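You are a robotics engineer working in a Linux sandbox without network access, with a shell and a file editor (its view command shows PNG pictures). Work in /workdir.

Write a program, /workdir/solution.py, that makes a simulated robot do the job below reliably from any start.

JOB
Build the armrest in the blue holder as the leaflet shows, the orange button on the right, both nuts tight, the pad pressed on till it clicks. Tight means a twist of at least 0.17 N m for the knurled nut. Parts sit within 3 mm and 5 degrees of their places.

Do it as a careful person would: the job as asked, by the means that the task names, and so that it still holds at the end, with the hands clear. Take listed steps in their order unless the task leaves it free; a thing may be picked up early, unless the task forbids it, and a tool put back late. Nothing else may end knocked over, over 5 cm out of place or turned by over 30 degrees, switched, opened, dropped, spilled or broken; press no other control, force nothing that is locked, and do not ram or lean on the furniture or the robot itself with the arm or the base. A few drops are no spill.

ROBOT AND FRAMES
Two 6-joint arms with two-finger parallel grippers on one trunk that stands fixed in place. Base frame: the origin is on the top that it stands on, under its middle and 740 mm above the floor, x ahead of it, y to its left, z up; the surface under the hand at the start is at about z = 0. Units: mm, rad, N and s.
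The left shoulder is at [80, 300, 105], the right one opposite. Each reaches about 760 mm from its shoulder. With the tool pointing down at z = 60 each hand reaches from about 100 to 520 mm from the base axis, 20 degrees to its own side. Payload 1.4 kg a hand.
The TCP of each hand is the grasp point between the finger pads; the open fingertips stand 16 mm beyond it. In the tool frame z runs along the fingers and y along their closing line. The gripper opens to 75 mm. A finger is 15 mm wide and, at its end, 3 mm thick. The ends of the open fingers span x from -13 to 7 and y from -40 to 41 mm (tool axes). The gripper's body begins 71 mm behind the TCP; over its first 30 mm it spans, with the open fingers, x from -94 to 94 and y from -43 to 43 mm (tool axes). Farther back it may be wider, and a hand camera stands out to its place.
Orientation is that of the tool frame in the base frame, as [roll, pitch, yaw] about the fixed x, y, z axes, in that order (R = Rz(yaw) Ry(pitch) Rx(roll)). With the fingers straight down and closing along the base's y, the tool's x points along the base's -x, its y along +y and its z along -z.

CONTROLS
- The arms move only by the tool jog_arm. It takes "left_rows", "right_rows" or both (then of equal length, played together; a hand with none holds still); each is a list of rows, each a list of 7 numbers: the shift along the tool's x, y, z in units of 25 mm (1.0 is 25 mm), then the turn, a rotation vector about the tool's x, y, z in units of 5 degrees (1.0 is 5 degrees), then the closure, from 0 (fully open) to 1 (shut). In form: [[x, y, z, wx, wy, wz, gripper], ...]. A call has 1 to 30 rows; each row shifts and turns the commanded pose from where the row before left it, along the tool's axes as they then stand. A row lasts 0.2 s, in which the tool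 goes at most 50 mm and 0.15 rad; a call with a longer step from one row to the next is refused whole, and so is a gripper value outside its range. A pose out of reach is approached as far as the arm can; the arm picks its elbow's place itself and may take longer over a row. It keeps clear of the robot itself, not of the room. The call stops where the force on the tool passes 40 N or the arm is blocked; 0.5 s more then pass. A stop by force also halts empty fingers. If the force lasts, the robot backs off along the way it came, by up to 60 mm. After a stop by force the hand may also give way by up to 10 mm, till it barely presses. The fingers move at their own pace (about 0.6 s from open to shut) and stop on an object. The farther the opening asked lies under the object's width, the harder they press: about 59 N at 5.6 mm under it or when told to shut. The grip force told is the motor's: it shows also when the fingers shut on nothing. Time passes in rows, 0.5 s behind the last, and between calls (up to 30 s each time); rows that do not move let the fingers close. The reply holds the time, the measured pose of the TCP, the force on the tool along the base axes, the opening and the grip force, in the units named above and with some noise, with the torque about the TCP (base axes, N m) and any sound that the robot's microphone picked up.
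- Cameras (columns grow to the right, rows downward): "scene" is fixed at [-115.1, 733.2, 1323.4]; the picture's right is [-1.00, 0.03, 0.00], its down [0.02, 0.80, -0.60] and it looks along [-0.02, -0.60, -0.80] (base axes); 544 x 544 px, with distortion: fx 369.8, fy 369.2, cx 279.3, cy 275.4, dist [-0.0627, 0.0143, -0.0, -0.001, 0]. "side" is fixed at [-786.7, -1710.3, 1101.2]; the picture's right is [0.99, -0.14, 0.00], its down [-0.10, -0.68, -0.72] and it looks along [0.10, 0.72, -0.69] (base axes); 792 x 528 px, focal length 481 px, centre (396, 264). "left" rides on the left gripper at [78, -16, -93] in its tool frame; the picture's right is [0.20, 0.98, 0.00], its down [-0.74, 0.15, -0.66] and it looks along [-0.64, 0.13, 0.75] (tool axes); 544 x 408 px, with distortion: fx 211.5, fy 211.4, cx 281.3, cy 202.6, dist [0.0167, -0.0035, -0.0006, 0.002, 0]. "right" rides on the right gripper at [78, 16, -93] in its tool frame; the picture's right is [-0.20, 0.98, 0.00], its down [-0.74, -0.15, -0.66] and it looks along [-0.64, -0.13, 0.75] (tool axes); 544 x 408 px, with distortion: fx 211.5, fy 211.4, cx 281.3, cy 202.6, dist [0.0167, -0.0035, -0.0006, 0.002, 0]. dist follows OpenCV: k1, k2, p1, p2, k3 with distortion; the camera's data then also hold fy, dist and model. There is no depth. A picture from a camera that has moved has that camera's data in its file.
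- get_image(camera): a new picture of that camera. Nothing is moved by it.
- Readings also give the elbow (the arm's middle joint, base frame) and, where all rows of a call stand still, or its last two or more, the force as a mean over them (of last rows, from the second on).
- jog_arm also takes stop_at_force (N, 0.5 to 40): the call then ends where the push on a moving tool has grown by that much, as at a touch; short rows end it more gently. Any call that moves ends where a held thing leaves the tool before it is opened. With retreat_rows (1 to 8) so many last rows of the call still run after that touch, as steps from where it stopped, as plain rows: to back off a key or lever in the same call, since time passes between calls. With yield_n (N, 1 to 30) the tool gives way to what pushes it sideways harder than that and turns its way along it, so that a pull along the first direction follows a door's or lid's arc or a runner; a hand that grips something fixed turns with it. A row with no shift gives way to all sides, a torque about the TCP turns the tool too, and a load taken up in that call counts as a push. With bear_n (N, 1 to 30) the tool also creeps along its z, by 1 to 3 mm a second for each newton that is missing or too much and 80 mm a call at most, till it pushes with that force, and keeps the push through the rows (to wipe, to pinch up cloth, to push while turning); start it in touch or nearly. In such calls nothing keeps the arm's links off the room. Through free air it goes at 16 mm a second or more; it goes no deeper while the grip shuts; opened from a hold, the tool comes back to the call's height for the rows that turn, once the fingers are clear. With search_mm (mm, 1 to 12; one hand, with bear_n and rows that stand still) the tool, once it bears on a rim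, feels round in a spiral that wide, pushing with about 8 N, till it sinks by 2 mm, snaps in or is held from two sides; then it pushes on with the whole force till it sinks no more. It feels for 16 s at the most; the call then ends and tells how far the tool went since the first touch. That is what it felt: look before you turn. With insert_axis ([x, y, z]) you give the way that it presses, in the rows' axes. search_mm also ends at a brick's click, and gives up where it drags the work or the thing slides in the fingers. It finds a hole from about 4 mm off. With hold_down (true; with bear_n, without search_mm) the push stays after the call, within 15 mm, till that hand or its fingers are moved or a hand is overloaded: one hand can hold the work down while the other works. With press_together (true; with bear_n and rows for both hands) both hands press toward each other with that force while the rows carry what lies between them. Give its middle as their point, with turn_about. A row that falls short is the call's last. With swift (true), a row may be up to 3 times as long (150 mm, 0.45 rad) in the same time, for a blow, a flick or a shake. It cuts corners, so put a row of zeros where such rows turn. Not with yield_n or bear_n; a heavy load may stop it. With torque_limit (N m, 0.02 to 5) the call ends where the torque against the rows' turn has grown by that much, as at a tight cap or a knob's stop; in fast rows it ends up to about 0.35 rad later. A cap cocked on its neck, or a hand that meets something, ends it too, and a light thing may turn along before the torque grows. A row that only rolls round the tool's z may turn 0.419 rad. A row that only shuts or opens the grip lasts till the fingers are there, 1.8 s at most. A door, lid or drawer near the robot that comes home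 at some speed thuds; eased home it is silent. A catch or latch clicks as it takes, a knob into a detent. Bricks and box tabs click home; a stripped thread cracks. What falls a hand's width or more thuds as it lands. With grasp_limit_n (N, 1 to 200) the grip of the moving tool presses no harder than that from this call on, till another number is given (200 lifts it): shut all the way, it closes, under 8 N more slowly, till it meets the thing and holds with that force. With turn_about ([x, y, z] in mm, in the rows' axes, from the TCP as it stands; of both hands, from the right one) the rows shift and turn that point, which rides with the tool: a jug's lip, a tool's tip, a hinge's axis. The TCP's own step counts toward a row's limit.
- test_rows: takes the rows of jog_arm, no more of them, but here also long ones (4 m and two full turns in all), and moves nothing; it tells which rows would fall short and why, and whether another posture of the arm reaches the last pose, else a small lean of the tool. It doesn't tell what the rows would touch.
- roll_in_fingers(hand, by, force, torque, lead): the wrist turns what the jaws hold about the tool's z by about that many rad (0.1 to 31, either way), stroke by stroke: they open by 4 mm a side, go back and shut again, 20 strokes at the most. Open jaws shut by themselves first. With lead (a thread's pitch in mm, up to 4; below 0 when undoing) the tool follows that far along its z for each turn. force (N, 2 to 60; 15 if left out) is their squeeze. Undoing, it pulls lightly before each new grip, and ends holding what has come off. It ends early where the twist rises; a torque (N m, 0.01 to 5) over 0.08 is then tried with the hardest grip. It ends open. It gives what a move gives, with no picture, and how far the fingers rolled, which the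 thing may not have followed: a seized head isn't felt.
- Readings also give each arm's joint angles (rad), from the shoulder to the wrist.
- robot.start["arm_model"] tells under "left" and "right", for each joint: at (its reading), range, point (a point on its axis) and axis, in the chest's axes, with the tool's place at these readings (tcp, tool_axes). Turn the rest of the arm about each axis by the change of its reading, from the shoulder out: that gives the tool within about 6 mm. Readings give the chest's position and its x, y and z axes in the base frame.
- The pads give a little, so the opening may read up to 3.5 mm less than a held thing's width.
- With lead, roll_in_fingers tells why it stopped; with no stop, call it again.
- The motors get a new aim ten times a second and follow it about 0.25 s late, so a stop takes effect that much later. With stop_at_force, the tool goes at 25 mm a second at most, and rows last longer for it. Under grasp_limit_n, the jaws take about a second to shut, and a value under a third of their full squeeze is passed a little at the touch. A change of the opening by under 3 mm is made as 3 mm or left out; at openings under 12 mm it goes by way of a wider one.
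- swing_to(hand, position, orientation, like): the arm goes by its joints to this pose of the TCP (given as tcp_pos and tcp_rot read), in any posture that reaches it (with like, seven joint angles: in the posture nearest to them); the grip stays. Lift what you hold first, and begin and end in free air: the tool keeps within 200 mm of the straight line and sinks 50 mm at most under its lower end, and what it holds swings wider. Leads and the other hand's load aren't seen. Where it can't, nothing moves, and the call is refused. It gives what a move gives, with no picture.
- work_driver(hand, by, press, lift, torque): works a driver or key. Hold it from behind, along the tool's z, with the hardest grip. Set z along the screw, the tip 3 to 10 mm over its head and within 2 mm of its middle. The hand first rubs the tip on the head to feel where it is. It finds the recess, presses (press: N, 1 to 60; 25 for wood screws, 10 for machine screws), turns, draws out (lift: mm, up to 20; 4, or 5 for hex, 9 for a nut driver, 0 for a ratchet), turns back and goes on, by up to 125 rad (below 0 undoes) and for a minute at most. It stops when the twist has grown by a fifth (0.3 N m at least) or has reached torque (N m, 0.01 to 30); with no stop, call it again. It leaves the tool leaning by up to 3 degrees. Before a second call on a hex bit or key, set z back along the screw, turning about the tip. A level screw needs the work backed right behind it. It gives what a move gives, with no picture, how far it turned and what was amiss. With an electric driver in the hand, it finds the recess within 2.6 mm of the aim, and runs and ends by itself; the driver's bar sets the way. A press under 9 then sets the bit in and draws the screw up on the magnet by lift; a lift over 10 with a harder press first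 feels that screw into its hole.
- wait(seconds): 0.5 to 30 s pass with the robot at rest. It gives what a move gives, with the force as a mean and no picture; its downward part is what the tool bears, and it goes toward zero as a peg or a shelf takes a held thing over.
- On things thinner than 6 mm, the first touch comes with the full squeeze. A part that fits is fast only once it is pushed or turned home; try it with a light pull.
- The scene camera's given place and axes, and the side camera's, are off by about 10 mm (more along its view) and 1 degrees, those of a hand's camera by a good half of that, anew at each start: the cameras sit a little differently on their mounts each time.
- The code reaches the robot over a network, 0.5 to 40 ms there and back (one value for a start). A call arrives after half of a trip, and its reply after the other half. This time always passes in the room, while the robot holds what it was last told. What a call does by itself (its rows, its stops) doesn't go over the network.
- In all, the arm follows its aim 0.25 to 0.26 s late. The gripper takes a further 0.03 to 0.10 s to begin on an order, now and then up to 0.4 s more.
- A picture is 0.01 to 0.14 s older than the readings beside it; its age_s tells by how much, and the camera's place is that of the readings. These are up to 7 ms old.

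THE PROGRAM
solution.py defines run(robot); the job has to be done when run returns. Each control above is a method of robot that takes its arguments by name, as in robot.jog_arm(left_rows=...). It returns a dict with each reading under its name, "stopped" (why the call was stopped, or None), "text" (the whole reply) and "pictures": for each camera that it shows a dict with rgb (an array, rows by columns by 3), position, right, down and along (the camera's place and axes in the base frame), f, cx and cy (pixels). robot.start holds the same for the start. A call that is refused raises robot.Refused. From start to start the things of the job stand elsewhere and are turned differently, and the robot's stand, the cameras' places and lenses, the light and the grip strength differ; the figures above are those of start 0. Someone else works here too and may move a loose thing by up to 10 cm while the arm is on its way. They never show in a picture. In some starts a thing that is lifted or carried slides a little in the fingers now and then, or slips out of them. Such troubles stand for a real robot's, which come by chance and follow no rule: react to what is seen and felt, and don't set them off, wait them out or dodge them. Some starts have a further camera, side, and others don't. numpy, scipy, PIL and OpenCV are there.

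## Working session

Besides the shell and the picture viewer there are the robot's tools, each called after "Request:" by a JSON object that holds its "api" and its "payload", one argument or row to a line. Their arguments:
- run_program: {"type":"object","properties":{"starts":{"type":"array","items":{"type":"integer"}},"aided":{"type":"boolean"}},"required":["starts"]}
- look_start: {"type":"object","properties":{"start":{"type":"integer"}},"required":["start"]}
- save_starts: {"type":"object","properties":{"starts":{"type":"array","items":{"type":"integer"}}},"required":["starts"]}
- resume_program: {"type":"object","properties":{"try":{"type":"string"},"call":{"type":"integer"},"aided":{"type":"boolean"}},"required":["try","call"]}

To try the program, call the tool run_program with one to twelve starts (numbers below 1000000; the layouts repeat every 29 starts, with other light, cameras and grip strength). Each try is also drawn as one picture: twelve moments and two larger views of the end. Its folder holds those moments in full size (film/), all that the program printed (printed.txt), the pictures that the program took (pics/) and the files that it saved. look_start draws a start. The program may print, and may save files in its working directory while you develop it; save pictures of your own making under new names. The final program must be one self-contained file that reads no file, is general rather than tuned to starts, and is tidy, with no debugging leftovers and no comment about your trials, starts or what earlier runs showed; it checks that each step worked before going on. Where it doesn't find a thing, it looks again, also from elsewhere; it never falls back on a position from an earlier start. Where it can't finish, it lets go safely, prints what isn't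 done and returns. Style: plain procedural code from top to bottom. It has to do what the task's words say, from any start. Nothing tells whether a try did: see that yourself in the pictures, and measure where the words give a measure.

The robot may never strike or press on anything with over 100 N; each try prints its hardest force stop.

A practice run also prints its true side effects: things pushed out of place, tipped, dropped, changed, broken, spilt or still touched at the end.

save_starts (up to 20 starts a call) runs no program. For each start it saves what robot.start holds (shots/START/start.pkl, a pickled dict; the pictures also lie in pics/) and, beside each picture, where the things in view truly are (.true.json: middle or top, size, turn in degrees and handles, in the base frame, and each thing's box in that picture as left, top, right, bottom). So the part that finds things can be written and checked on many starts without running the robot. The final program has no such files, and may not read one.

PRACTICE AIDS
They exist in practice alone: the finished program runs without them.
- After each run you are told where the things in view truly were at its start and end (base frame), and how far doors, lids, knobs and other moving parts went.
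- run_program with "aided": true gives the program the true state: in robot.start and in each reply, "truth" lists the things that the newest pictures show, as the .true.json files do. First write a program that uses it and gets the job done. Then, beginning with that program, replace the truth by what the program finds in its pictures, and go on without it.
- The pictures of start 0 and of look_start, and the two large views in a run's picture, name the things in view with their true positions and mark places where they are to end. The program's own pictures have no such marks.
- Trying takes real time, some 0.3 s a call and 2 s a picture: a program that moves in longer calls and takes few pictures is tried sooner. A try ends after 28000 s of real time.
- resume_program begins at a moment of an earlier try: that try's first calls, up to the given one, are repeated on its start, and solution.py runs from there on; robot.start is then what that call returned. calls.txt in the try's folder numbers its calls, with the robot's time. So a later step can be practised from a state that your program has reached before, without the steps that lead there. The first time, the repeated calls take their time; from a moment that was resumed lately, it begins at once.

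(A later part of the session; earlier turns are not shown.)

```bash
cd /workdir; cat src/k_job.py src/j_nuts.py
```

```text
# ---------------------------------------------------------------- pressing a part home

FINGERTIP, PRESS_OPENING = np.array([5., 0., 15.6]), 8.


def press(thing, point, forces):
    """Presses down on a point of the thing with the fingertips, ever harder until it clicks; returns whether it did."""
    leans, yaws = (angles.ravel() * DEG for angles in np.meshgrid((25, 32, 40, 50, 60), np.arange(0, 360, 10)))
    R = pointing(yaws, leans)
    tools = frame(carry(thing.pose, point) - R @ FINGERTIP, R)
    costs = np.array([awkwardness(hand, tools, ((0, 4), (0, 16)), PRESS_OPENING, standing(thing)) + leans
                      for hand in HANDS])
    if not np.isfinite(costs.min()):
        raise Trouble(f"no hand can press on the {thing.name}")
    side, best = np.unravel_index(costs.argmin(), costs.shape)
    hand, tool, clicks = HANDS[side], tools[best], state.clicks
    park(OTHER[hand])
    set_fingers(hand, PRESS_OPENING)
    travel(hand, solve_joints(hand, shifted(tool, UP * 15)))
    steer(hand, shifted(tool, UP * 3), GRIP_TOLERANCE)
    low, tip, pushing = motor_angles(hand, solve_joints(hand, shifted(tool, UP * -2))), carry(tool, FINGERTIP), 0
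    for force in (0, *forces):
        ramp = np.linspace(-UP * pushing, -UP * force, 4)[1:]
        stopped = drive(hand, np.array([low] * 3), free=False, forces=ramp, at=tip)
        pushing = 0 if stopped else force
        print("  press", force, state.reading[hand + "_ft_force"], gap(tool, state.arms[hand].pose)[:3], state.clicks - clicks)  #DBG
        if stopped or state.clicks > clicks:
            break
    if pushing:
        drive(hand, np.array([low] * 4), free=False, forces=np.linspace(-UP * pushing, 0, 5)[1:], at=tip)
    glide(hand, gap(state.arms[hand].pose, shifted(tool, UP * 15)))
    return state.clicks > clicks


# ---------------------------------------------------------------- the job

def step(name, base, place, turned, entry, play, stop, ahead=0):
    """A part's seat on its base. The two meet entry mm above the seat, with that much play; the hand lets go at stop.

    Where the base is open to the front, the part enters it that far ahead.
    """
    return SimpleNamespace(name=name, base=base, seat=frame(place, turn(2, turned * DEG)), entry=entry, play=play,
                           stop=stop, ahead=ahead)


STEPS = {step.name: step for step in (
    step("bracket", "holder", (0, 0, 11.7), 0, entry=31, play=1.1, stop=0, ahead=1.5),
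    step("sleeve", "bracket", (0, 0, 48), -90, entry=117, play=1., stop=28),
    step("column", "bracket", (0, 0, 88), -90, entry=77, play=1., stop=41),
    step("button", "column", (BUTTON_X, 0, 79), 0, entry=22, play=1.5, stop=5),
    step("spring", "button", (0, 0, 30), 0, entry=7.2, play=1., stop=1.5),
    step("cover", "column", (0, 0, 97.7), 0, entry=37.3, play=.9, stop=1),
    step("first nut", "column", (STUD_X, 0, 130), 0, entry=5, play=.7, stop=0),
    step("second nut", "column", (-STUD_X, 0, 130), 0, entry=5, play=.7, stop=0),
    step("pad", "cover", (0, 0, 21.6), 0, entry=16.7, play=1., stop=-.5))}


def seat_of(name):
    """Where the part is to go."""
    step = STEPS[name]
    base_is_loose = step.base in STEPS and step.base not in state.fitted
    return (seat_of(step.base) if base_is_loose else state.things[step.base].pose) @ step.seat


def approach_of(name):
    """Where the hand lets go of a part, and from how far above it comes."""
    step = STEPS[name]
    return shifted(seat_of(name), UP * step.stop), step.entry + 12 - step.stop


def scene_at(name):
    """The other things as they will stand when this part's turn comes."""
    due = [earlier for earlier in list(STEPS)[:list(STEPS).index(name)] if earlier not in state.fitted]
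    return [new_thing(thing.name, seat_of(thing.name)) if thing.name in due else thing
            for thing in standing(state.things[name])]


def turn_over(nut):
    """Stands a nut on its rim on the table, so that it can be taken anew with its other face up."""
    move = plan_tipping(nut, *approach_of(nut.name))
    pick_up(nut, move)
    set_on_table(move.hand, move.goal)
    nut.pose = half_turned(nut.shape, nut.pose, axis=0)


def take_up(name, aside):
    """Picks a loose part up; returns the hand if the grip suits the seat, or else sets the part down elsewhere."""
    thing = state.things[name]
    off = (thing.pose - seat_of(name))[:3, 3]
    if KINDS[name] == "nut" and norm(off + THREAD_LENGTH * UP) < 3.5:
        print(f"The {name} has slid down its stud and is turned over.")
        return turn_over(thing)
    move = plan_move(thing, *approach_of(name), scene_at(name) if aside else [])
    print("move", name, move.hand, move.width, None if move.goal is None else move.goal[:3, 3], move.hold[2, :3])  #DBG
    pick_up(thing, move)
    if move.goal is None:
        return move.hand
    return set_on_table(move.hand, move.goal)


def risk_of(thing, things):
    """The cost of the easiest grip on a loose part, where it stands or at its seat, whichever is worse."""
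    choices, (goal, rise) = grips(thing.shape), approach_of(thing.name)
    return max(hold_costs(thing.shape, choices, thing.pose, things).min(),
               seat_costs(thing.shape, choices, goal, things, rise).min())


def in_the_way(name):
    """The name of a loose part that has to be moved first, since it hinders this one or would be shut in later."""
    thing = state.things[name]
    loose = [other for other in standing(thing) if other.name in STEPS and other.name not in state.fitted]
    path = shifted(seat_of(name), UP * np.linspace(0, STEPS[name].entry + 12, 4)[:, None])
    hindered = risk_of(thing, standing(thing)) > RISKY
    for other in loose:
        choices = grips(other.shape)
        now, later = (hold_costs(other.shape, choices, other.pose, things).min()
                      for things in (standing(other), scene_at(other.name)))
        on_path = room_to([other], carry(path, thing.shape.outline), 0., -np.inf).min() < 12
        if np.isfinite(now) and (on_path or later > now + RISKY
                                 or hindered and risk_of(thing, standing(thing, other)) < RISKY):
            return other.name
    return None


def pin_is_covered(shots):
    """Whether the button's pin looks much paler than its head, as it does with the spring round it."""
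    button, redness = state.things["button"], []
    for points in (circle(0, 0, 34.5, 3), circle(0, 0, 27, 25)):
        views = [(shot, *project(shot, carry(button.pose, points))) for shot in shots]
        colours = [sample(colours_of(shot), pixels[None])[0, seen] for shot, pixels, seen in views]
        redness.append(np.median(np.vstack(colours)[:, 1]))
    print("  pin", redness)  #DBG
    return redness[0] < .6 * redness[1]


def is_seated(step, released):
    """Looks whether a part that was let go of in that pose has come to rest on its seat."""
    base, seats = state.things[step.base], spun(SHAPES[KINDS[step.name]], seat_of(step.name))
    seat = inverse(base.pose) @ seats[(seats[:, :3, 0] @ released[:3, 0]).argmax()]
    thing = new_thing(step.name, base.pose @ seat)
    remember(thing)
    for hand in (None, *sorted(HANDS, key=lambda hand: norm(base.pose[:3, 3] - FOOT[hand]))):
        thing.pose = base.pose @ seat
        outline = carry(thing.pose, thing.shape.outline)
        shots = look_over(hand, outline, (120, 220), 3, thing) if hand else [take(side) for side in HANDS]
        fit_at_assembly(shots, thing, (2, 2, 4, 1, 1, 1), fresh=True)
        off, (shown, length) = gap(base.pose @ step.seat, thing.pose)[:3], support(shots, thing)
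        print("  seated", step.name, off, np.array((shown, length)))  #DBG
        in_place = length > 3 * thing.shape.reach and norm(off) < 3
        if in_place and (pin_is_covered(shots) if thing.shape.coiled else shown > .52):
            thing.pose = base.pose @ seat
            return True
    forget(thing, [thing.pose[:3, 3]])
    return False


def fit_part(step):
    """Puts a part on its seat; after a mishap it is put down or sought, and taken anew."""
    moves_left, fittings_left = 24, 6
    while moves_left and fittings_left:
        hand, moves_left = None, moves_left - 1
        for name in list(state.missing):
            seek(name)
        try:
            inspect(step.name)
            obstacle = in_the_way(step.name)
            if obstacle:
                inspect(obstacle)
            hand = take_up(obstacle or step.name, aside=bool(obstacle))
            if hand:
                thing, fittings_left = state.arms[hand].load, fittings_left - 1
                checkpoint(step.name + "_held")  #DBG
                guide_on(hand, step)
        except Trouble as trouble:
            print(f"Trying again: {trouble}.")
            empty_hands()
        if hand and norm((thing.pose - seat_of(step.name))[:2, 3]) < 25 and is_seated(step, thing.pose):
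            state.fitted.append(step.name)
            return
    raise Trouble(f"the {step.name} could not be fitted")


def empty_hands():
    """Puts down whatever a hand holds."""
    for hand in HANDS * 4:
        try:
            if state.arms[hand].load:
                put_down(hand)
        except Trouble as trouble:
            print(f"Trying again: {trouble}.")
    if any(arm.load for arm in state.arms.values()):
        raise Trouble("a part cannot be put down")


def press_pad():
    """Presses the pad, in the middle and at its ends, until it clicks; if it does not, it is put on anew."""
    for tries_left in (2, 1, 0):
        for x in (0, 60, -60, 0):
            try:
                if press(state.things["pad"], (x, 0, 31), (12, 19, 25, 30, 35, 40)):
                    return
            except Trouble as trouble:
                print(f"Trying again: {trouble}.")
        if tries_left:
            state.fitted.remove("pad")
            fit_part(STEPS["pad"])
    raise Trouble("the pad does not click")


def withdraw():
    """Puts down whatever is still held and takes both arms out of the way."""
    for action, *arguments in [(empty_hands,)] + [(park, hand) for hand in HANDS * 2]:
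        try:
            action(*arguments)
        except Trouble as trouble:
            print(f"While withdrawing: {trouble}.")


def run(robot):
    connect(robot)
    to_do = list(STEPS)
    try:
        survey()
        for step in STEPS.values():
            fit_part(step)
            if KINDS[step.name] == "nut":
                tighten(state.things[step.name])
            if step.name == "pad":
                press_pad()
            to_do.remove(step.name)
            print(f"Done: the {step.name}.")
    except Trouble as trouble:
        print(f"Stopped because {trouble}. Not done: {', '.join(to_do)}.")
    withdraw()


# ---------------------------------------------------------------- tightening a nut

PITCH, THREAD_LENGTH, NUT_OPENING = 1., 6., 34.
FREE_TWIST, FIRM_TWIST = .14, .33  # N m: what the motors feel while the nut runs free, and how much more when tight


def plan_strokes(nut):
    """The hand and the hold, and the headings between which it can turn the nut farthest in one stroke."""
    headings, best = -np.arange(72) * 5 * DEG, SimpleNamespace(sweep=30 * DEG, hand=None)
    lowest = carry(state.things["cover"].pose, (0, 0, 27))[2]
    for hand, lean in itertools.product(HANDS, (38, 45, 52, 60)):
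        R = pointing(0, lean * DEG)
        hold = frame(9 * UP - R @ (-1, 0, 11.5), R)
        tools = frame(nut.pose[:3, 3] + UP * (lowest - nut.pose[2, 3]), turn(2, headings)) @ hold
        path = ((0, 0), (0, THREAD_LENGTH), (25, THREAD_LENGTH))
        able = awkwardness(hand, tools, path, NUT_OPENING, standing(nut)) < RISKY
        runs = np.argmin([np.roll(able, -i) for i in range(60)], 0)
        sweep = (runs.max() - 1) * 5 * DEG
        if sweep > best.sweep + 3 * DEG:
            best = SimpleNamespace(hand=hand, hold=hold, first=headings[runs.argmax()], sweep=sweep)
    if best.hand is None:
        raise Trouble("no hand can turn the nut")
    return best


def stroke(plan, centre, first, last, sink=0.):
    """Turns the hand about the nut between two shares of its sweep; returns the twist that the motors feel."""
    shares = np.linspace(first, last, int(abs(last - first) * plan.sweep / .12) + 2)[1:]
    places = centre - sink * UP * np.linspace(0, 1, len(shares) + 1)[1:, None]
    q = solve_joints(plan.hand, frame(places, turn(2, plan.first - shares * plan.sweep)) @ plan.hold)
    if joint_margin(plan.hand, q).min() < 0 or drive(plan.hand, motor_angles(plan.hand, q), free=last < first):
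        raise Trouble("the hand was stopped while turning the nut")
    return state.reading[plan.hand + "_ft_torque"][2]


def run_down(nut):
    """Runs the nut down its stud stroke by stroke; returns whether it has come to resist firmly."""
    plan = plan_strokes(nut)
    hand, arm = plan.hand, state.arms[plan.hand]
    start, twists = frame(R=turn(2, plan.first)) @ plan.hold, nut.twists[hand]
    park(OTHER[hand])
    arm.closure = 1 - NUT_OPENING / FULL_OPENING
    travel(hand, solve_joints(hand, backed(shifted(start, nut.pose[:3, 3]), 25)))
    shot = take(hand)
    fit_at_assembly([shot], nut, (.7, .7, .5, .5, .5, .1), fresh=True)
    centre, near_end, firm = as_reached(shot, nut.pose)[:3, 3], nut.turns > 1, False
    for _ in range(int(9 * 2 * np.pi / plan.sweep)):
        steer(hand, shifted(start, centre), GRIP_TOLERANCE * 1.2)
        if not 18.5 < set_fingers(hand, 0) < 24:
            break
        sink = PITCH * plan.sweep / (2 * np.pi) * (nut.turns < THREAD_LENGTH / PITCH)
        shares = np.linspace(0, 1, 8 if near_end else 2)
        for first, last in zip(shares, shares[1:]):
            twists.append(stroke(plan, centre, first, last, sink + (nut.turns < .7)))
            extra = np.array(twists[-3:]) - np.median(twists[:8] if len(twists) > 4 else FREE_TWIST)
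            firm = near_end and (extra[-1] > FIRM_TWIST or extra.min() > .75 * FIRM_TWIST)
            if firm:
                break
        across = arm.pose[:3, 1] * (1, 1, 0)
        gripped_at = (arm.pose @ inverse(plan.hold))[:3, 3]
        centre = centre - sink * UP + .5 * across * ((gripped_at - centre) @ across)
        nut.pose, nut.turns = shifted(nut.pose, -sink * last * UP), nut.turns + last * plan.sweep / (2 * np.pi)
        near_end = extra[-1] > .09 or nut.turns > THREAD_LENGTH / PITCH + .3
        print("  stroke", round(nut.turns, 2), twists[-1], arm.opening, centre, state.robot.n)  #DBG
        if firm:
            break
        set_fingers(hand, NUT_OPENING)
        stroke(plan, centre, 1, 0)
    back_off(hand, NUT_OPENING, 25)
    return firm


def tighten(nut):
    """Turns the nut until it is tight."""
    nut.turns, nut.twists = 0., {hand: [] for hand in HANDS}
    for _ in range(4):
        try:
            if run_down(nut):
                return
        except Trouble as trouble:
            print(f"Trying again: {trouble}.")
            for hand in HANDS:
                if norm((state.arms[hand].pose - nut.pose)[:3, 3]) < 45:
                    back_off(hand, NUT_OPENING, 25)
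    raise Trouble(f"the {nut.name} does not get tight")
```

```bash
cd /workdir; cat src/h_z_look.py src/c_parts.py; cat runs/057_start205/printed.txt | tail -30; cat runs/057_start204/printed.txt | tail -30
```

```text
# ---------------------------------------------------------------- looking

def virtual_shot(hand, q):
    """The picture, without its pixels, that the hand's camera would take from there."""
    arm = state.arms[hand]
    stance = SimpleNamespace(hand=hand, motors=motor_angles(hand, q), way=np.zeros(6), opening=arm.opening,
                             burden=arm.burden, drift=np.zeros(6))
    return place_shot(SimpleNamespace(hand=hand, stances={hand: stance, OTHER[hand]: stance_of(OTHER[hand])},
                                      lens=arm.lens, dist=arm.dist, size=arm.size))


def viewpoints(hand, targets, distances, wanted=200):
    """Random joint angles, clear of everything, from which the camera faces one of the targets; and its way to it."""
    arm, draw, count, found = state.arms[hand], state.rng.uniform, 2000, np.zeros((0, 9))
    for _ in range(wanted // 15):
        target = state.rng.choice(targets, count)
        R = pointing(np.arctan2(*(target - FOOT[hand]).T[1::-1]) + draw(-1.6, 1.6, count), draw(-10, 105, count) * DEG,
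                     draw(-1.9, 1.9, count))
        sight = unit(np.c_[draw(-.4, .4, count), draw(-.65, -.3, count), np.ones(count)]) @ arm.mount[:3, :3].T
        sight *= draw(*distances, (count, 1))
        q = solve_joints(hand, frame(target - (R @ (arm.mount[:3, 3] + sight)[..., None])[..., 0], R))
        able = np.flatnonzero(joint_margin(hand, q) > .05)[:250]
        able = able[travel_room(hand, q[able]) > 20]
        found = np.vstack([found, np.c_[q[able], (R[able] @ sight[able, :, None])[..., 0]]])
        if len(found) >= wanted:
            break
    return found[:wanted, :6], found[:wanted, 6:]


def look_over(hand, points, distances, count, subject=None):
    """Takes pictures from those viewpoints which together pin the points down best."""
    park(OTHER[hand])
    q = viewpoints(hand, points, distances, 150 + 50 * count)[0]
    blockers = [thing for thing in state.things.values() if thing is not subject]
    gains = np.zeros((len(q), len(points), 3, 3), np.float32)
    for i, shot in enumerate(virtual_shot(hand, joints) for joints in q):
        rays = shot.pose[:3, 3] - points
        weights = unhidden(shot, points, blockers) * unit(rays)[:, 2].clip(0) * (distances[1] / norm(rays)) ** 2
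        gains[i] = (np.eye(3) - unit(rays)[:, None] * unit(rays)[..., None]) * weights[:, None, None]
    known, chosen, shots = np.eye(3) * .3, [], []
    for _ in range(min(count, len(q))):
        worth = np.log(np.linalg.det(known + gains)).sum(1)
        worth[chosen] = -np.inf
        chosen.append(worth.argmax())
        known = known + gains[chosen[-1]]
    while chosen:
        nearest = chosen.pop(abs(q[chosen] - state.arms[hand].q).max(1).argmin())
        try:
            travel(hand, q[nearest])
        except Trouble:
            continue
        shots.append(take(hand))
    return shots


# ---------------------------------------------------------------- surveying the table

def spots_in(region, step):
    return np.array([(x, y, 10.) for x in np.arange(region[0][0] + step, region[0][1] - step, step)
                     for y in np.arange(region[1][0] + step, region[1][1] - step / 2, step)])


def calibrate(shots, ties, reaches=(10, 8, 6, 4, 3, 2, 2)):
    """Fits the arms' errors and the places of the things found so far to all the pictures."""
    things = [thing for thing in state.things.values() if thing.name not in ("leaflet", "wall")]
    for thing in things:
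        stand(thing)
    fit(shots, things, [np.multiply(thing.spread, (10, 10, .45, 1, 1, 2)) for thing in things], reaches, ties=ties)
    if "leaflet" in state.things:
        settle(shots, state.things["leaflet"])


def take_stock(shots):
    """Calibrates the arms and finds whatever is still missing, the large things first."""
    ties = common_features(shots)
    learn_table_colours(shots)
    if "holder" not in state.things:
        fit(shots, [], [], (30, 30, 20, 20, 14, 10, 7, 5, 3, 2, 2), ties=ties)
    if "leaflet" not in state.things:
        find_leaflet(shots, ties)
    large, middling = ("holder", "pad"), ("column", "cover", "board", "stand", "bracket")
    for names, least in ((large, .45), (middling, .33), (KINDS, .4)):
        for name in names:
            if name in state.missing and name != "leaflet":
                find(shots, name, least=least, sure=.62)
        calibrate(shots, ties)
        if "holder" in state.things and "leaflet" in state.things:
            along = turn(2, heading(state.things["holder"].pose))
            behind_leaflet = state.things["leaflet"].pose[:3, 3] + along @ (110, 0, 0)
            state.things["wall"] = new_thing("wall", frame(behind_leaflet, along))


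def around(points, margin):
    """The region of the table that reaches that far beyond the points."""
    return np.clip(np.c_[points.min(0) - margin, points.max(0) + margin][:2], *np.array(WHOLE_TABLE).T[..., None])


def look_round(region, distances, count):
    """Pictures of a region of the table, up to count from each hand that is near it."""
    spots, shots = spots_in(region, 50), []
    for hand in HANDS:
        own = spots[spots[:, 1] * MIRROR[hand] < 200]
        if len(own) > len(spots) / 3:
            shots += look_over(hand, own, distances, count)
    return shots


def survey():
    """Looks over the table until the holder and the large things are found, and calibrates the arms."""
    shots = []
    for hand in HANDS:
        play(hand, rows_for(hand, [state.arms[hand].motors - (0, .4, 0, 0, 0, 0)]))
    for distances, count in (((250, 520), 13), ((200, 400), 8), ((200, 400), 6)):
        shots += look_round(WHOLE_TABLE, distances, count)
        take_stock(shots)
        if all(SHAPES[KINDS[name]].reach < 40 for name in state.missing):
            break
    if "holder" in state.missing or "leaflet" in state.missing:
        raise Trouble("the holder and the leaflet are not both to be seen")
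    holder = state.things["holder"]
    for hand in HANDS:
        shots += look_over(hand, carry(holder.pose, holder.shape.outline), (120, 240), 4, holder)
    calibrate(shots, common_features(shots), (6, 4, 3, 2, 2))
    note(state.reading)
    for name in list(state.missing):
        if not find(shots, name) and name in ("board", "stand"):
            del state.missing[name]
    borne = [carry(thing.pose, thing.shape.corners) for thing in standing(state.things["wall"]) + FOOT_PLATES]
    state.table = ConvexHull(np.vstack(borne)[:, :2]).equations  # there is table between the things that it bears


def level_at(points):
    """The height of the assembly's top if it is under one of the points, or else zero."""
    level = floor_under(points)[:, 2].max()
    return level if level > 50 else 0.


def seek_on_top(name, last):
    """Whether a part that was last at that point over the assembly is found lying on it."""
    level = level_at(last[None])
    if not level:
        return False
    spots = floor_under(circle(*last, 50, 8) + 10 * UP)
    spots = np.vstack([spots[spots[:, 2] > level - 15], (*last[:2], level)]) + 5 * UP
    shots = sum((look_over(hand, spots, (120, 220), 3) for hand in HANDS), [])
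    for shot in shots:
        align(shot, assembly())
    fit(shots, assembly(), [ON_SEAT] * len(assembly()), drift=NEW_STANCE)
    return find(shots, name, around(last[None], 45), level)


def seek(name):
    """Looks for a missing part: round where it was last, on the assembly and on the table, then all over the table."""
    last = state.missing[name]
    if last is not None and seek_on_top(name, last[-1]):
        return
    rounds = [(WHOLE_TABLE, (200, 400), 10), (WHOLE_TABLE, (150, 330), 13)]
    if last is not None:
        rounds = [(around(last, 150), (170, 320), count) for count in (5, 8)] + rounds
    for region, distances, count in rounds:
        if find(look_round(region, distances, count), name, region):
            return
    raise Trouble(f"the {name} is nowhere to be seen")


def find_hole(shots, column):
    """Turns the column's model end for end if the hole for the button shows better on the other side."""
    adjust(shots, column)
    poses, shown = (column.pose, half_turned(column.shape, column.pose)), []
    for pose in poses:
        column.pose = pose
        shown.append(support(shots, column, holes_only=True)[0])
    print("  holes", np.array(shown))  #DBG
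    column.pose = poses[int(shown[1] > shown[0] + .15)]


def inspect(name):
    """Makes sure from close by where a loose part is and how it rests."""
    thing = state.things[name]
    shape, outline = thing.shape, carry(thing.pose, thing.shape.outline)
    hand = min(HANDS, key=lambda hand: abs(norm(outline.mean(0) - FOOT[hand]) - 250))
    shots = look_over(hand, outline, (125 + shape.reach / 2, 180 + shape.reach), 3, thing)
    settle(shots, thing)
    if shape.spins == ROUND or thing.support < .62:
        forget(thing, outline)
        if not find(shots, name, around(outline, 20), level_at(outline), least=.45 if shape.coiled else .52, sure=1):
            raise Trouble(f"the {name} is not where it was")
    thing = state.things[name]
    print("  inspect", name, hand, len(shots), carry(thing.pose, shape.middle), round(np.arccos(thing.pose[2, 2]) / DEG), thing.spread is LOOSE, round(thing.support, 2))  #DBG
    if name == "column":
        find_hole(shots, thing)


# ---------------------------------------------------------------- the things on the table

def site(point, axis, width, bite, dislike=0.):
    """A place to grip: the fingers close along that axis, and the point lies bite mm beyond the TCP."""
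    return SimpleNamespace(point=np.array(point, float), axis=axis, width=width, bite=bite, dislike=dislike)


STUD_X, BUTTON_X, HEAD_TOP, STUD_TOP = 75., 47., 101., 135.
ROUND = 24
SHAPES = {
    "holder": shape(block((-26.5, 134), 95, (0, 11.7)), bevelled((-20, -4), (-41, 41), (11.7, 42), 2),
                    *[bevelled((-4, 30), y, (11.7, 42), 2) for y in ((25.7, 41), (-41, -25.7))],
                    *[peg(x, 0, (11.7, 7.8), (23.3, 7.8), (26, 4.4)) for x in (60, 100)],
                    *[block((43, 66.5), y, (0, 7.8)) for y in ((47.5, 70), (-70, -47.5))],
                    *[peg(55.5, y, (7.8, 10), (10, 10)) for y in (59, -59)], spins=1, deck=11.7),
    "bracket": shape(block((3, 120), 50, (0, 6)), block(6, 50, (0, 48)),
                     np.vstack([block(6, 40, (48, 163)), oblong(2.5, 36.5, 165)]),
                     rims=[(circle(x, 0, 6, 9.5), UP) for x in (60, 100)],
                     spins=1, mass=.55, shiny=True, centre=(28, 0, 44), tilts=[(0, 90), (0, -90), (1, -90)],
                     sites=[*[site((0, 0, z), 0, 6, 2) for z in (75, 110, 145)],
                            *[site((0, 0, z), 1, 40, 6) for z in (75, 110, 145)],
                            *[site((x, 0, 3), 2, 6, 2) for x in (40, 80)],
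                            site((0, 0, 30), 1, 50, 6), site((35, 0, 4), 1, 50, 12, 5)]),
    "sleeve": shape(rounded(54, 24, 40, 2), spacing=4, spins=2, mass=.04, tilts=[(0, 90), (1, 90)],
                    rims=[(oblong(40.7, 6.6, z), side * UP) for z, side in ((40, 1), (0, -1))],
                    sites=[site((x, 0, 22), 1, 24, 5) for x in (-10, 0, 10)] + [site((0, 0, 22), 0, 54, 8, .3)]),
    "column": shape(tube(56.1, 26.1, 95, 1.8), block(176, 40, (95, HEAD_TOP)),
                    *[peg(x, 0, (HEAD_TOP, 13.8), (121, 13.8)) for x in (STUD_X, -STUD_X)],
                    *[peg(x, 0, (121, 5.5), (133.7, 5.5), (STUD_TOP, 4)) for x in (STUD_X, -STUD_X)],
                    rims=[(circle(BUTTON_X, 0, z, 21.3), side * UP) for z, side in ((HEAD_TOP, 1), (95, -1))],
                    spins=1, mass=.15, centre=(0, 0, 65), tilts=[(0, 85.7), (0, -85.7)],
                    sites=[site((x, 0, 98), 1, 40, 3, .3) for x in (0, -25, 25, -55, 55)]
                    + [site((0, 0, z), *across) for z in (45, 65) for across in ((1, 26, 4), (0, 56, 7))]),
    "button": shape(peg(0, 0, (0, 14), (2.8, 20), (22, 20)), peg(0, 0, (22, 28), (30, 28)),
                    peg(0, 0, (30, 6), (35.3, 6), (37.2, 3.8)), spacing=3, spins=ROUND, mass=.015,
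                    tilts=[(0, 78.5), (0, 162)],
                    sites=[site((0, 0, 27), 1, 28, 11)]),
    "spring": shape(peg(0, 0, (0, 10.8), (11.5, 10.8)), spacing=1.5, spins=ROUND, mass=.002, coiled=True,
                    tilts=[(0, 90)],
                    sites=[site((0, 0, 8.5), 1, 10.8, 12.5),
                           site((0, 0, 5.75), 2, 11.5, 14, 4), site((0, 0, 5.75), 2, 11.5, 17, 8)]),
    "cover": shape(block(183, 47, (0, 26)), rims=[(circle(x, 0, 26, 7.6), UP) for x in (STUD_X, -STUD_X)],
                   spins=2, mass=.06, tilts=[(0, 90)],
                   sites=[site((x, 0, 15), 1, 47, 6) for x in (0, -30, 30, -60, 60)]),
    "nut": shape(peg(0, 0, (.1, 22.5), (10.9, 22.5)), spacing=3, spins=ROUND, mass=.02,
                 tilts=[(0, 90)], leans=[(0, 36)],
                 rims=[(circle(0, 0, z, 6.5), side * UP) for z, side in ((11, 1), (0, -1))],
                 sites=[site((0, 0, 7.5), 1, 21.8, 11.5), site((0, 0, 9), 1, 21.8, 12.5, 4)]),
    "pad": shape(rounded(215, 58, 31, 4.7), spins=2, mass=.1, tilts=[(0, 90)],
                 sites=[site((x, 0, 17), 1, 58, 6) for x in (0, -35, 35, -70, 70)]),
    "stand": shape(block(120, 70, (0, 11.7)), block(38.5, 5, (11.7, 31)), spins=2, deck=11.7),
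    "board": shape(block(210, 50, (0, 8)), spins=2, deck=8.),
    "leaflet": shape(np.vstack([block((-96, 96), 420, (0, 4)), oblong((57, 61), 420, 258)]), spacing=10, spins=1),
    "wall": shape(block((0, 50), 3000, (0, 900)), spacing=500),
}
FLAT_TOPS = {"bracket": 6., "column": HEAD_TOP, "button": 30., "cover": 26.}
KINDS = {name: name.split()[-1] for name in ("leaflet", "holder", "pad", "column", "cover", "button", "sleeve",
                                             "board", "stand", "bracket", "first nut", "second nut", "spring")}

# Brightness, redness and yellowness against the table's, as logarithms, and how much each of them varies.
COLOURS = {
    "table": ((-.05, 0, 0), (.2, .017, .03)),
    "holder": ((-.35, -.3, -.45), (.35, .06, .08)),
    "bracket": ((.16, -.095, -.175), (.45, .028, .048)),
    "sleeve": ((.1, -.072, -.108), (.4, .027, .045)),
    "column": ((-.97, -.085, -.175), (.3, .045, .075)),
    "button": ((-.35, .32, .47), (.45, .09, .17)),
    "spring": ((0, -.08, -.15), (.35, .03, .055)),
    "cover": ((-.05, -.124, -.245), (.28, .02, .035)),
    "nut": ((-.42, .1, .56), (.4, .05, .18)),
    "pad": ((-.84, -.11, -.22), (.28, .03, .045)),
    "stand": ((-.05, .052, .14), (.24, .02, .042)),
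    "board": ((.1, .035, .106), (.2, .018, .042)),
}
Done: the bracket.
Done: the sleeve.
Trying again: the column does not go onto the bracket.
Done: the column.
Done: the button.
Trying again: the spring is not where it was.
Trying again: no hand can take the spring to its seat.
Trying again: the spring is not where it was.
Trying again: no hand can take the spring to its seat.
Trying again: no hand can take the spring to its seat.
Trying again: no hand can take the spring to its seat.
Trying again: no hand can take the spring to its seat.
Trying again: the spring is not where it was.
Trying again: no hand can take the spring to its seat.
Trying again: the spring is not where it was.
Trying again: no hand can take the spring to its seat.
Trying again: the spring is not where it was.
Trying again: no hand can take the spring to its seat.
Trying again: no hand can take the spring to its seat.
Trying again: no hand can take the spring to its seat.
Trying again: the spring is not where it was.
Trying again: no hand can take the spring to its seat.
Trying again: the spring is not where it was.
Trying again: no hand can take the spring to its seat.
Trying again: the spring is not where it was.
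Trying again: no hand can take the spring to its seat.
Trying again: no hand can take the spring to its seat.
Trying again: no hand can take the spring to its seat.
Stopped because the spring could not be fitted. Not done: spring, cover, first nut, second nut, pad.
Done: the bracket.
Done: the sleeve.
Trying again: the column cannot be lined up.
Trying again: the column cannot be lined up.
Trying again: the column cannot be lined up.
Trying again: the column cannot be lined up.
Trying again: the column cannot be lined up.
Trying again: the column cannot be lined up.
Trying again: the column cannot be lined up.
Trying again: the column cannot be lined up.
Trying again: the column cannot be lined up.
Trying again: the column cannot be lined up.
Trying again: the column cannot be lined up.
Trying again: the column cannot be lined up.
Trying again: the column cannot be lined up.
Trying again: the column cannot be lined up.
Trying again: the column cannot be lined up.
Trying again: the column cannot be lined up.
Trying again: the column cannot be lined up.
Trying again: the column cannot be lined up.
Stopped because the column could not be fitted. Not done: column, button, spring, cover, first nut, second nut, pad.
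```

```bash
cd /workdir; cat dev/feas.py; cat dev/t_192.py | head -60; cat src/d_arm.py | sed -n 1,352p | grep -n "def \|^[A-Z_, ]* = "; grep -n "def hand_balls" -A28 src/*.py; grep -n "def room_to" -A22 src/*.py; ls runs | grep -E "start(2|31|60|118|147|176|205)$"
```

```text
from sv import *
import resource
def load_state(run):
    for f in ('found.pkl','ck_survey.pkl'):
        p=f'../runs/{run}/{f}'
        if os.path.exists(p):
            b=open(p,'rb').read()
            thaw(b if f[0]=='c' else pickle.loads(b)[0]); break
    state.missing={}; state.fitted=[]; state.stopovers={}
    for a in state.arms.values(): a.q=PARKED
    state.table = ConvexHull(np.vstack([carry(t.pose, t.shape.corners) for t in standing(state.things["wall"]) + FOOT_PLATES])[:, :2]).equations
_dij=dijkstra
def dijkstra(*a,**k):
    r=_dij(*a,**k); state.cost=r[0][0]; return r
import sv; sv.dijkstra=dijkstra
if __name__=='__main__':
  for run in sys.argv[1:]:
    load_state(run); out=[]; T0=time.process_time()
    for name,step in STEPS.items():
        txt=name[:3]+':'
        if name not in state.things: out.append(txt+'-'); continue
        for k in range(6):
            ob=in_the_way(name); n=ob or name; st=STEPS[n]
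            try: m=plan_move(state.things[n],*approach_of(n),scene_at(n) if ob else [])
            except Trouble as e: txt+='NONE('+str(e)[:7]+')'; break
            txt+=(f'[{ob}]' if ob else '')+f"{m.hand[0]}{state.cost:.0f}"
            near=depth(state.things[n].shape.pieces,carry(m.hold,CAMERA_PLACE*(1,MIRROR[m.hand],1))[None])[0]
            if m.goal is None: txt+=f"w{m.width:.0f}x{carry(m.hold,(0,0,6))[0]:.0f}l{np.degrees(np.arccos(-m.hold[2,2])):.0f}"; break
            state.things[n].pose=m.goal; txt+='>' if m.goal[2,2]>.99 else f'>T{rest_like(state.things[n].shape,m.goal)}>'
        state.things[name].pose=seat_of(name); state.fitted.append(name)
        if 'nut' in name:
            try: p=plan_strokes(state.things[name]); txt+=f'/{p.hand[0]}{p.sweep/DEG:.0f}'
            except Trouble: txt+='/NONE'
        out.append(txt)
    print(int(run.split('start')[1])%29,state.things['holder'].pose[:2,3].round(),' '.join(out),f'{time.process_time()-T0:.0f}s',resource.getrusage(resource.RUSAGE_SELF).ru_maxrss//1024,flush=True)
from feas import *
load_state('055_start192')
thing=state.things['button']; shape=thing.shape; choices=grips(shape); now=standing(thing); later=scene_at('button')
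for stop in (5,7,9,11,13):
    STEPS['button'].stop=stop
    g,r=approach_of('button'); sc=seat_costs(shape,choices,g,later,r)
    print(stop,[(c['hand'][0],round(np.degrees(np.arctan2(-c['hold'][2,0],-c['hold'][2,2]))),round(float(s),1)) for c,s in zip(choices,sc) if np.isfinite(s)])
STEPS['button'].stop=5
g,r=approach_of('button')
for hand in HANDS:
  for lean in (20,30,40,45,50,55):
    i=[k for k,c in enumerate(choices) if c['hand']==hand and abs(np.degrees(np.arctan2(-c['hold'][2,0],-c['hold'][2,2]))-lean)<1][0]
    tools=spun(shape,g)@choices[i]['hold']
    path=((0, 0), (BACK_OFF / 2, 0), (BACK_OFF, 0), (0, r / 2), (0, r))
    q=solve_joints(hand,along_path(tools,path)); m=joint_margin(hand,q)
    txt=''
    for k in np.flatnonzero(m.min(0)>-.05):
        c,rad=arm_balls(hand,q[:,k],34.)
        txt+=f' [{k*15} m{m[:,k].min():.2f}@{m[:,k].argmin()} r{ease(room_to(later,c,rad),rad).min():.2f} rr{robot_room(hand,q[:,k],c,rad,PARKED).min():.0f}]'
    print(hand,lean,txt)
5:FULL_OPENING, CAMERA_PLACE = 75., np.array([77.5, 16.05, -93.4])
6:FINGER_LEVELS = ((15.6, (-6.7, 5), (0, 2.9)), (-11.6, (-30.4, 5.4), (.9, 7.4)), (-38, (-54.6, 5.5), (2.6, 18.3)),
8:FINGER = [np.vstack([oblong(x, y, z) for z, x, y in pair]) for pair in zip(FINGER_LEVELS, FINGER_LEVELS[1:])]
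9:FINGERS = {side: shape(*[piece * (1, side, 1) for piece in FINGER], spacing=3, edges_above=-34) for side in (1, -1)}
10:FINGER_BALLS = np.array([(x, thick / 2, z, thick / 2) for z, back, thick in (
13:BODY_BALLS = np.array([(x, y, -72, 18) for x in (-80, -57, -33, -10) for y in (-32, -11, 11, 32)]
17:UPPER_ARM_RADIUS = 50.
18:LINK_BALLS = np.array([(3, 37, 0, 40), (3, 74, 0, 38), (3, 74, 42, 36), (3, 74, 68, 38), (3, 35, 38, 32)]
21:SURE_RADIUS, LOW_THINGS = 230., 16.
22:BEARINGS = turn(2, np.arange(-60, 61, 10) * DEG)[..., 0].T
23:PARKED = np.array([-1., -.55, 1.72, 1.35, 1.57, 0.])
24:WRIST_OFF_AXIS = 65.  # any nearer to the first joint's axis, and the tool's pose no longer tells where the elbow is
25:MAST = np.vstack([(0, 0, 0, 60), np.linspace((0, 0, 40, 32), (0, 0, 160, 32), 4),
28:FIXTURES = [np.array([[*FOOT[hand][:2], z, 62] for z in (0, 50, 100)]) for hand in HANDS] + [MAST]
29:FOOT_PLATES, BARRED_TO_HANDS = (
34:def hand_balls(hand, opening):
40:def arm_balls(hand, q, opening):
50:def padded(centres, radii):
57:def room_to(things, centres, radii, table=0.):
69:def room_between(centres, radii, balls):
75:def standing(*but):
80:def robot_room(hand, q, centres, radii, other_q=None):
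93:def room_to_unseen(hand, centres, radii):
102:def travel_room(hand, q):
121:GEAR_PLAY = np.array([.0028, .001, .0012, .0012, .0016, .0012])
124:def true_angles(hand, motors, way, burden):
130:def motor_angles(hand, q, way=0.):
135:def joint_margin(hand, q):
141:def tool_reading(reading, hand):
145:def note(reading):
158:def connect(robot):
184:STIFFNESS = np.array([80., 80., 80., 10., 10., 10.])
185:LANDING_SPREAD = np.array([.0025, .003, .004, .003, .0025, .0025])
186:USUAL_LAG = np.r_[.0075, .0044, .0072, .011, .011, .0115, 0, .002, 0, 0, 0, 0, .08, 1, 1]
187:LAG_SPREAD = np.r_[np.full(6, .002), np.full(6, .007), .05, .3, .25]
188:HAND_WEIGHT, GEAR_LOSS, LOAD_FIGURE = np.array([0., 0., -40., 1.]), np.array([0, .174, .135, .055, .163, 0]), 13
191:def lag_terms(hand, motors, ways):
200:def learn_lag(hand, command, ways, moved):
213:def forget_lag(arm, figure):
218:def spaced(hand, start, waypoints, pace):
229:def rows_for(hand, commands):
241:def command_anew(hand):
256:def play(hand, rows, **options):
272:def still(hand, count):
276:def drive(hand, path, free=True, forces=np.zeros(3), at=np.zeros(3), **options):
296:EFFORT = np.array([1.5, 1.5, 1.2, .8, .8, .5])
299:def detours(hand, start, goal):
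310:def route(hand, goal, wanted=22.):
316:    def reach(a, b):
323:    def shortened(path):
346:def travel(hand, q):
src/d_arm.py:34:def hand_balls(hand, opening):
src/d_arm.py-35-    """Spheres (x, y, z, radius in tool axes) that stand for the gripper and its camera."""
src/d_arm.py-36-    finger = FINGER_BALLS + (0, opening / 2, 0, 0)
src/d_arm.py-37-    return np.vstack([finger, finger * (1, -1, 1, 1), BODY_BALLS, (86, 18 * MIRROR[hand], -104, 22)])
src/d_arm.py-38-
src/d_arm.py-39-
src/d_arm.py-40-def arm_balls(hand, q, opening):
src/d_arm.py-41-    """Centres and radii of the spheres that stand for a whole arm, for one or many sets of joint angles."""
src/d_arm.py-42-    points, axes, T = linkage(hand, q)
src/d_arm.py-43-    balls = hand_balls(hand, opening)
src/d_arm.py-44-    starts = points[..., LINK_BALLS[:, 0].astype(int), :]
src/d_arm.py-45-    along = unit(points[..., LINK_BALLS[:, 0].astype(int) + 1, :] - starts)
src/d_arm.py-46-    links = starts + LINK_BALLS[:, 1:2] * along + LINK_BALLS[:, 2:3] * np.cross(along, axes[..., 1:2, :])
src/d_arm.py-47-    return np.concatenate([carry(T, balls[:, :3]), links], -2), np.r_[balls[:, 3], LINK_BALLS[:, 3]]
src/d_arm.py-48-
src/d_arm.py-49-
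src/d_arm.py-50-def padded(centres, radii):
src/d_arm.py-51-    """Fewer and larger spheres for an arm, which the other arm's must not touch."""
src/d_arm.py-52-    links = len(radii) - len(LINK_BALLS)
src/d_arm.py-53-    kept = np.r_[1:links:3, links:len(radii)]
src/d_arm.py-54-    return centres[..., kept, :], (radii + 12 + np.r_[np.zeros(links), 35 * (LINK_BALLS[:, 0] == 2)])[kept]
src/d_arm.py-55-
src/d_arm.py-56-
src/d_arm.py-57-def room_to(things, centres, radii, table=0.):
src/d_arm.py-58-    """The distance of each sphere from the nearest of the things and from a table at that height."""
src/d_arm.py-59-    room = centres[..., 2] - radii - table
src/d_arm.py-60-    radii = np.broadcast_to(radii, room.shape)
src/d_arm.py-61-    for thing in things:
src/d_arm.py-62-        local = carry(inverse(thing.pose), centres)
src/d_arm.py:57:def room_to(things, centres, radii, table=0.):
src/d_arm.py-58-    """The distance of each sphere from the nearest of the things and from a table at that height."""
src/d_arm.py-59-    room = centres[..., 2] - radii - table
src/d_arm.py-60-    radii = np.broadcast_to(radii, room.shape)
src/d_arm.py-61-    for thing in things:
src/d_arm.py-62-        local = carry(inverse(thing.pose), centres)
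src/d_arm.py-63-        near = norm(local - thing.shape.middle) < thing.shape.reach + radii + 40
src/d_arm.py-64-        if near.any():
src/d_arm.py-65-            room[near] = np.minimum(room[near], depth(thing.shape.pieces, local[near]) - radii[near])
src/d_arm.py-66-    return room
src/d_arm.py-67-
src/d_arm.py-68-
src/d_arm.py-69-def room_between(centres, radii, balls):
src/d_arm.py-70-    """The least distance between each set of spheres and some fixed spheres."""
src/d_arm.py-71-    squares = (centres ** 2).sum(-1)[..., None] - 2 * centres @ balls[:, :3].T + (balls[:, :3] ** 2).sum(-1)
src/d_arm.py-72-    return (np.sqrt(np.maximum(squares, 0)) - balls[:, 3] - radii[:, None]).min((-1, -2))
src/d_arm.py-73-
src/d_arm.py-74-
src/d_arm.py-75-def standing(*but):
src/d_arm.py-76-    """The things that have been found and that no hand holds."""
src/d_arm.py-77-    return [thing for thing in state.things.values() if thing.hand is None and not any(thing is b for b in but)]
src/d_arm.py-78-
src/d_arm.py-79-
--
src/d_arm.py:93:def room_to_unseen(hand, centres, radii):
src/d_arm.py-94-    """The distance of an arm's spheres from wherever the things that have not been found might stand."""
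src/d_arm.py-95-    height = max([SHAPES[KINDS[name]].corners[:, 2].max() for name in state.missing if name != "leaflet"], default=0)
src/d_arm.py-96-    room = (centres[..., 2] - radii - height)[..., radii < UPPER_ARM_RADIUS].min(-1)
src/d_arm.py-97-    if "leaflet" in state.missing:
src/d_arm.py-98-        room = np.minimum(room, (state.sure_room - centres @ BEARINGS - radii[:, None]).min((-1, -2)))
src/d_arm.py-99-    return room
src/d_arm.py-100-
src/d_arm.py-101-
src/d_arm.py-102-def travel_room(hand, q):
src/d_arm.py-103-    """The free room round the arm, and round what it holds, at each set of joint angles."""
src/d_arm.py-104-    arm, other = state.arms[hand], state.arms[OTHER[hand]]
src/d_arm.py-105-    centres, radii = arm_balls(hand, q, arm.opening)
src/d_arm.py-106-    others = standing()
src/d_arm.py-107-    if other.load:
src/d_arm.py-108-        others.append(SimpleNamespace(shape=other.load.shape, pose=other.pose @ other.load.pose))
src/d_arm.py-109-    room = np.min([room_to(others, centres, radii, LOW_THINGS).min(-1), robot_room(hand, q, centres, radii),
src/d_arm.py-110-                   room_to_unseen(hand, centres, radii)], 0)
src/d_arm.py-111-    if arm.load:
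src/d_arm.py-112-        outline = carry(linkage(hand, q)[2] @ arm.load.pose, arm.load.shape.outline)
src/d_arm.py-113-        balls = np.vstack(FIXTURES + [np.column_stack(arm_balls(other.hand, other.q, other.opening))[1::2]])
src/d_arm.py-114-        room = np.min([room, room_to(others, outline, 0.).min(-1),
src/d_arm.py-115-                       room_between(outline, np.full(outline.shape[-2], 5.), balls)], 0)
029_start60
032_start118
041_start147
049_start176
057_start205
```

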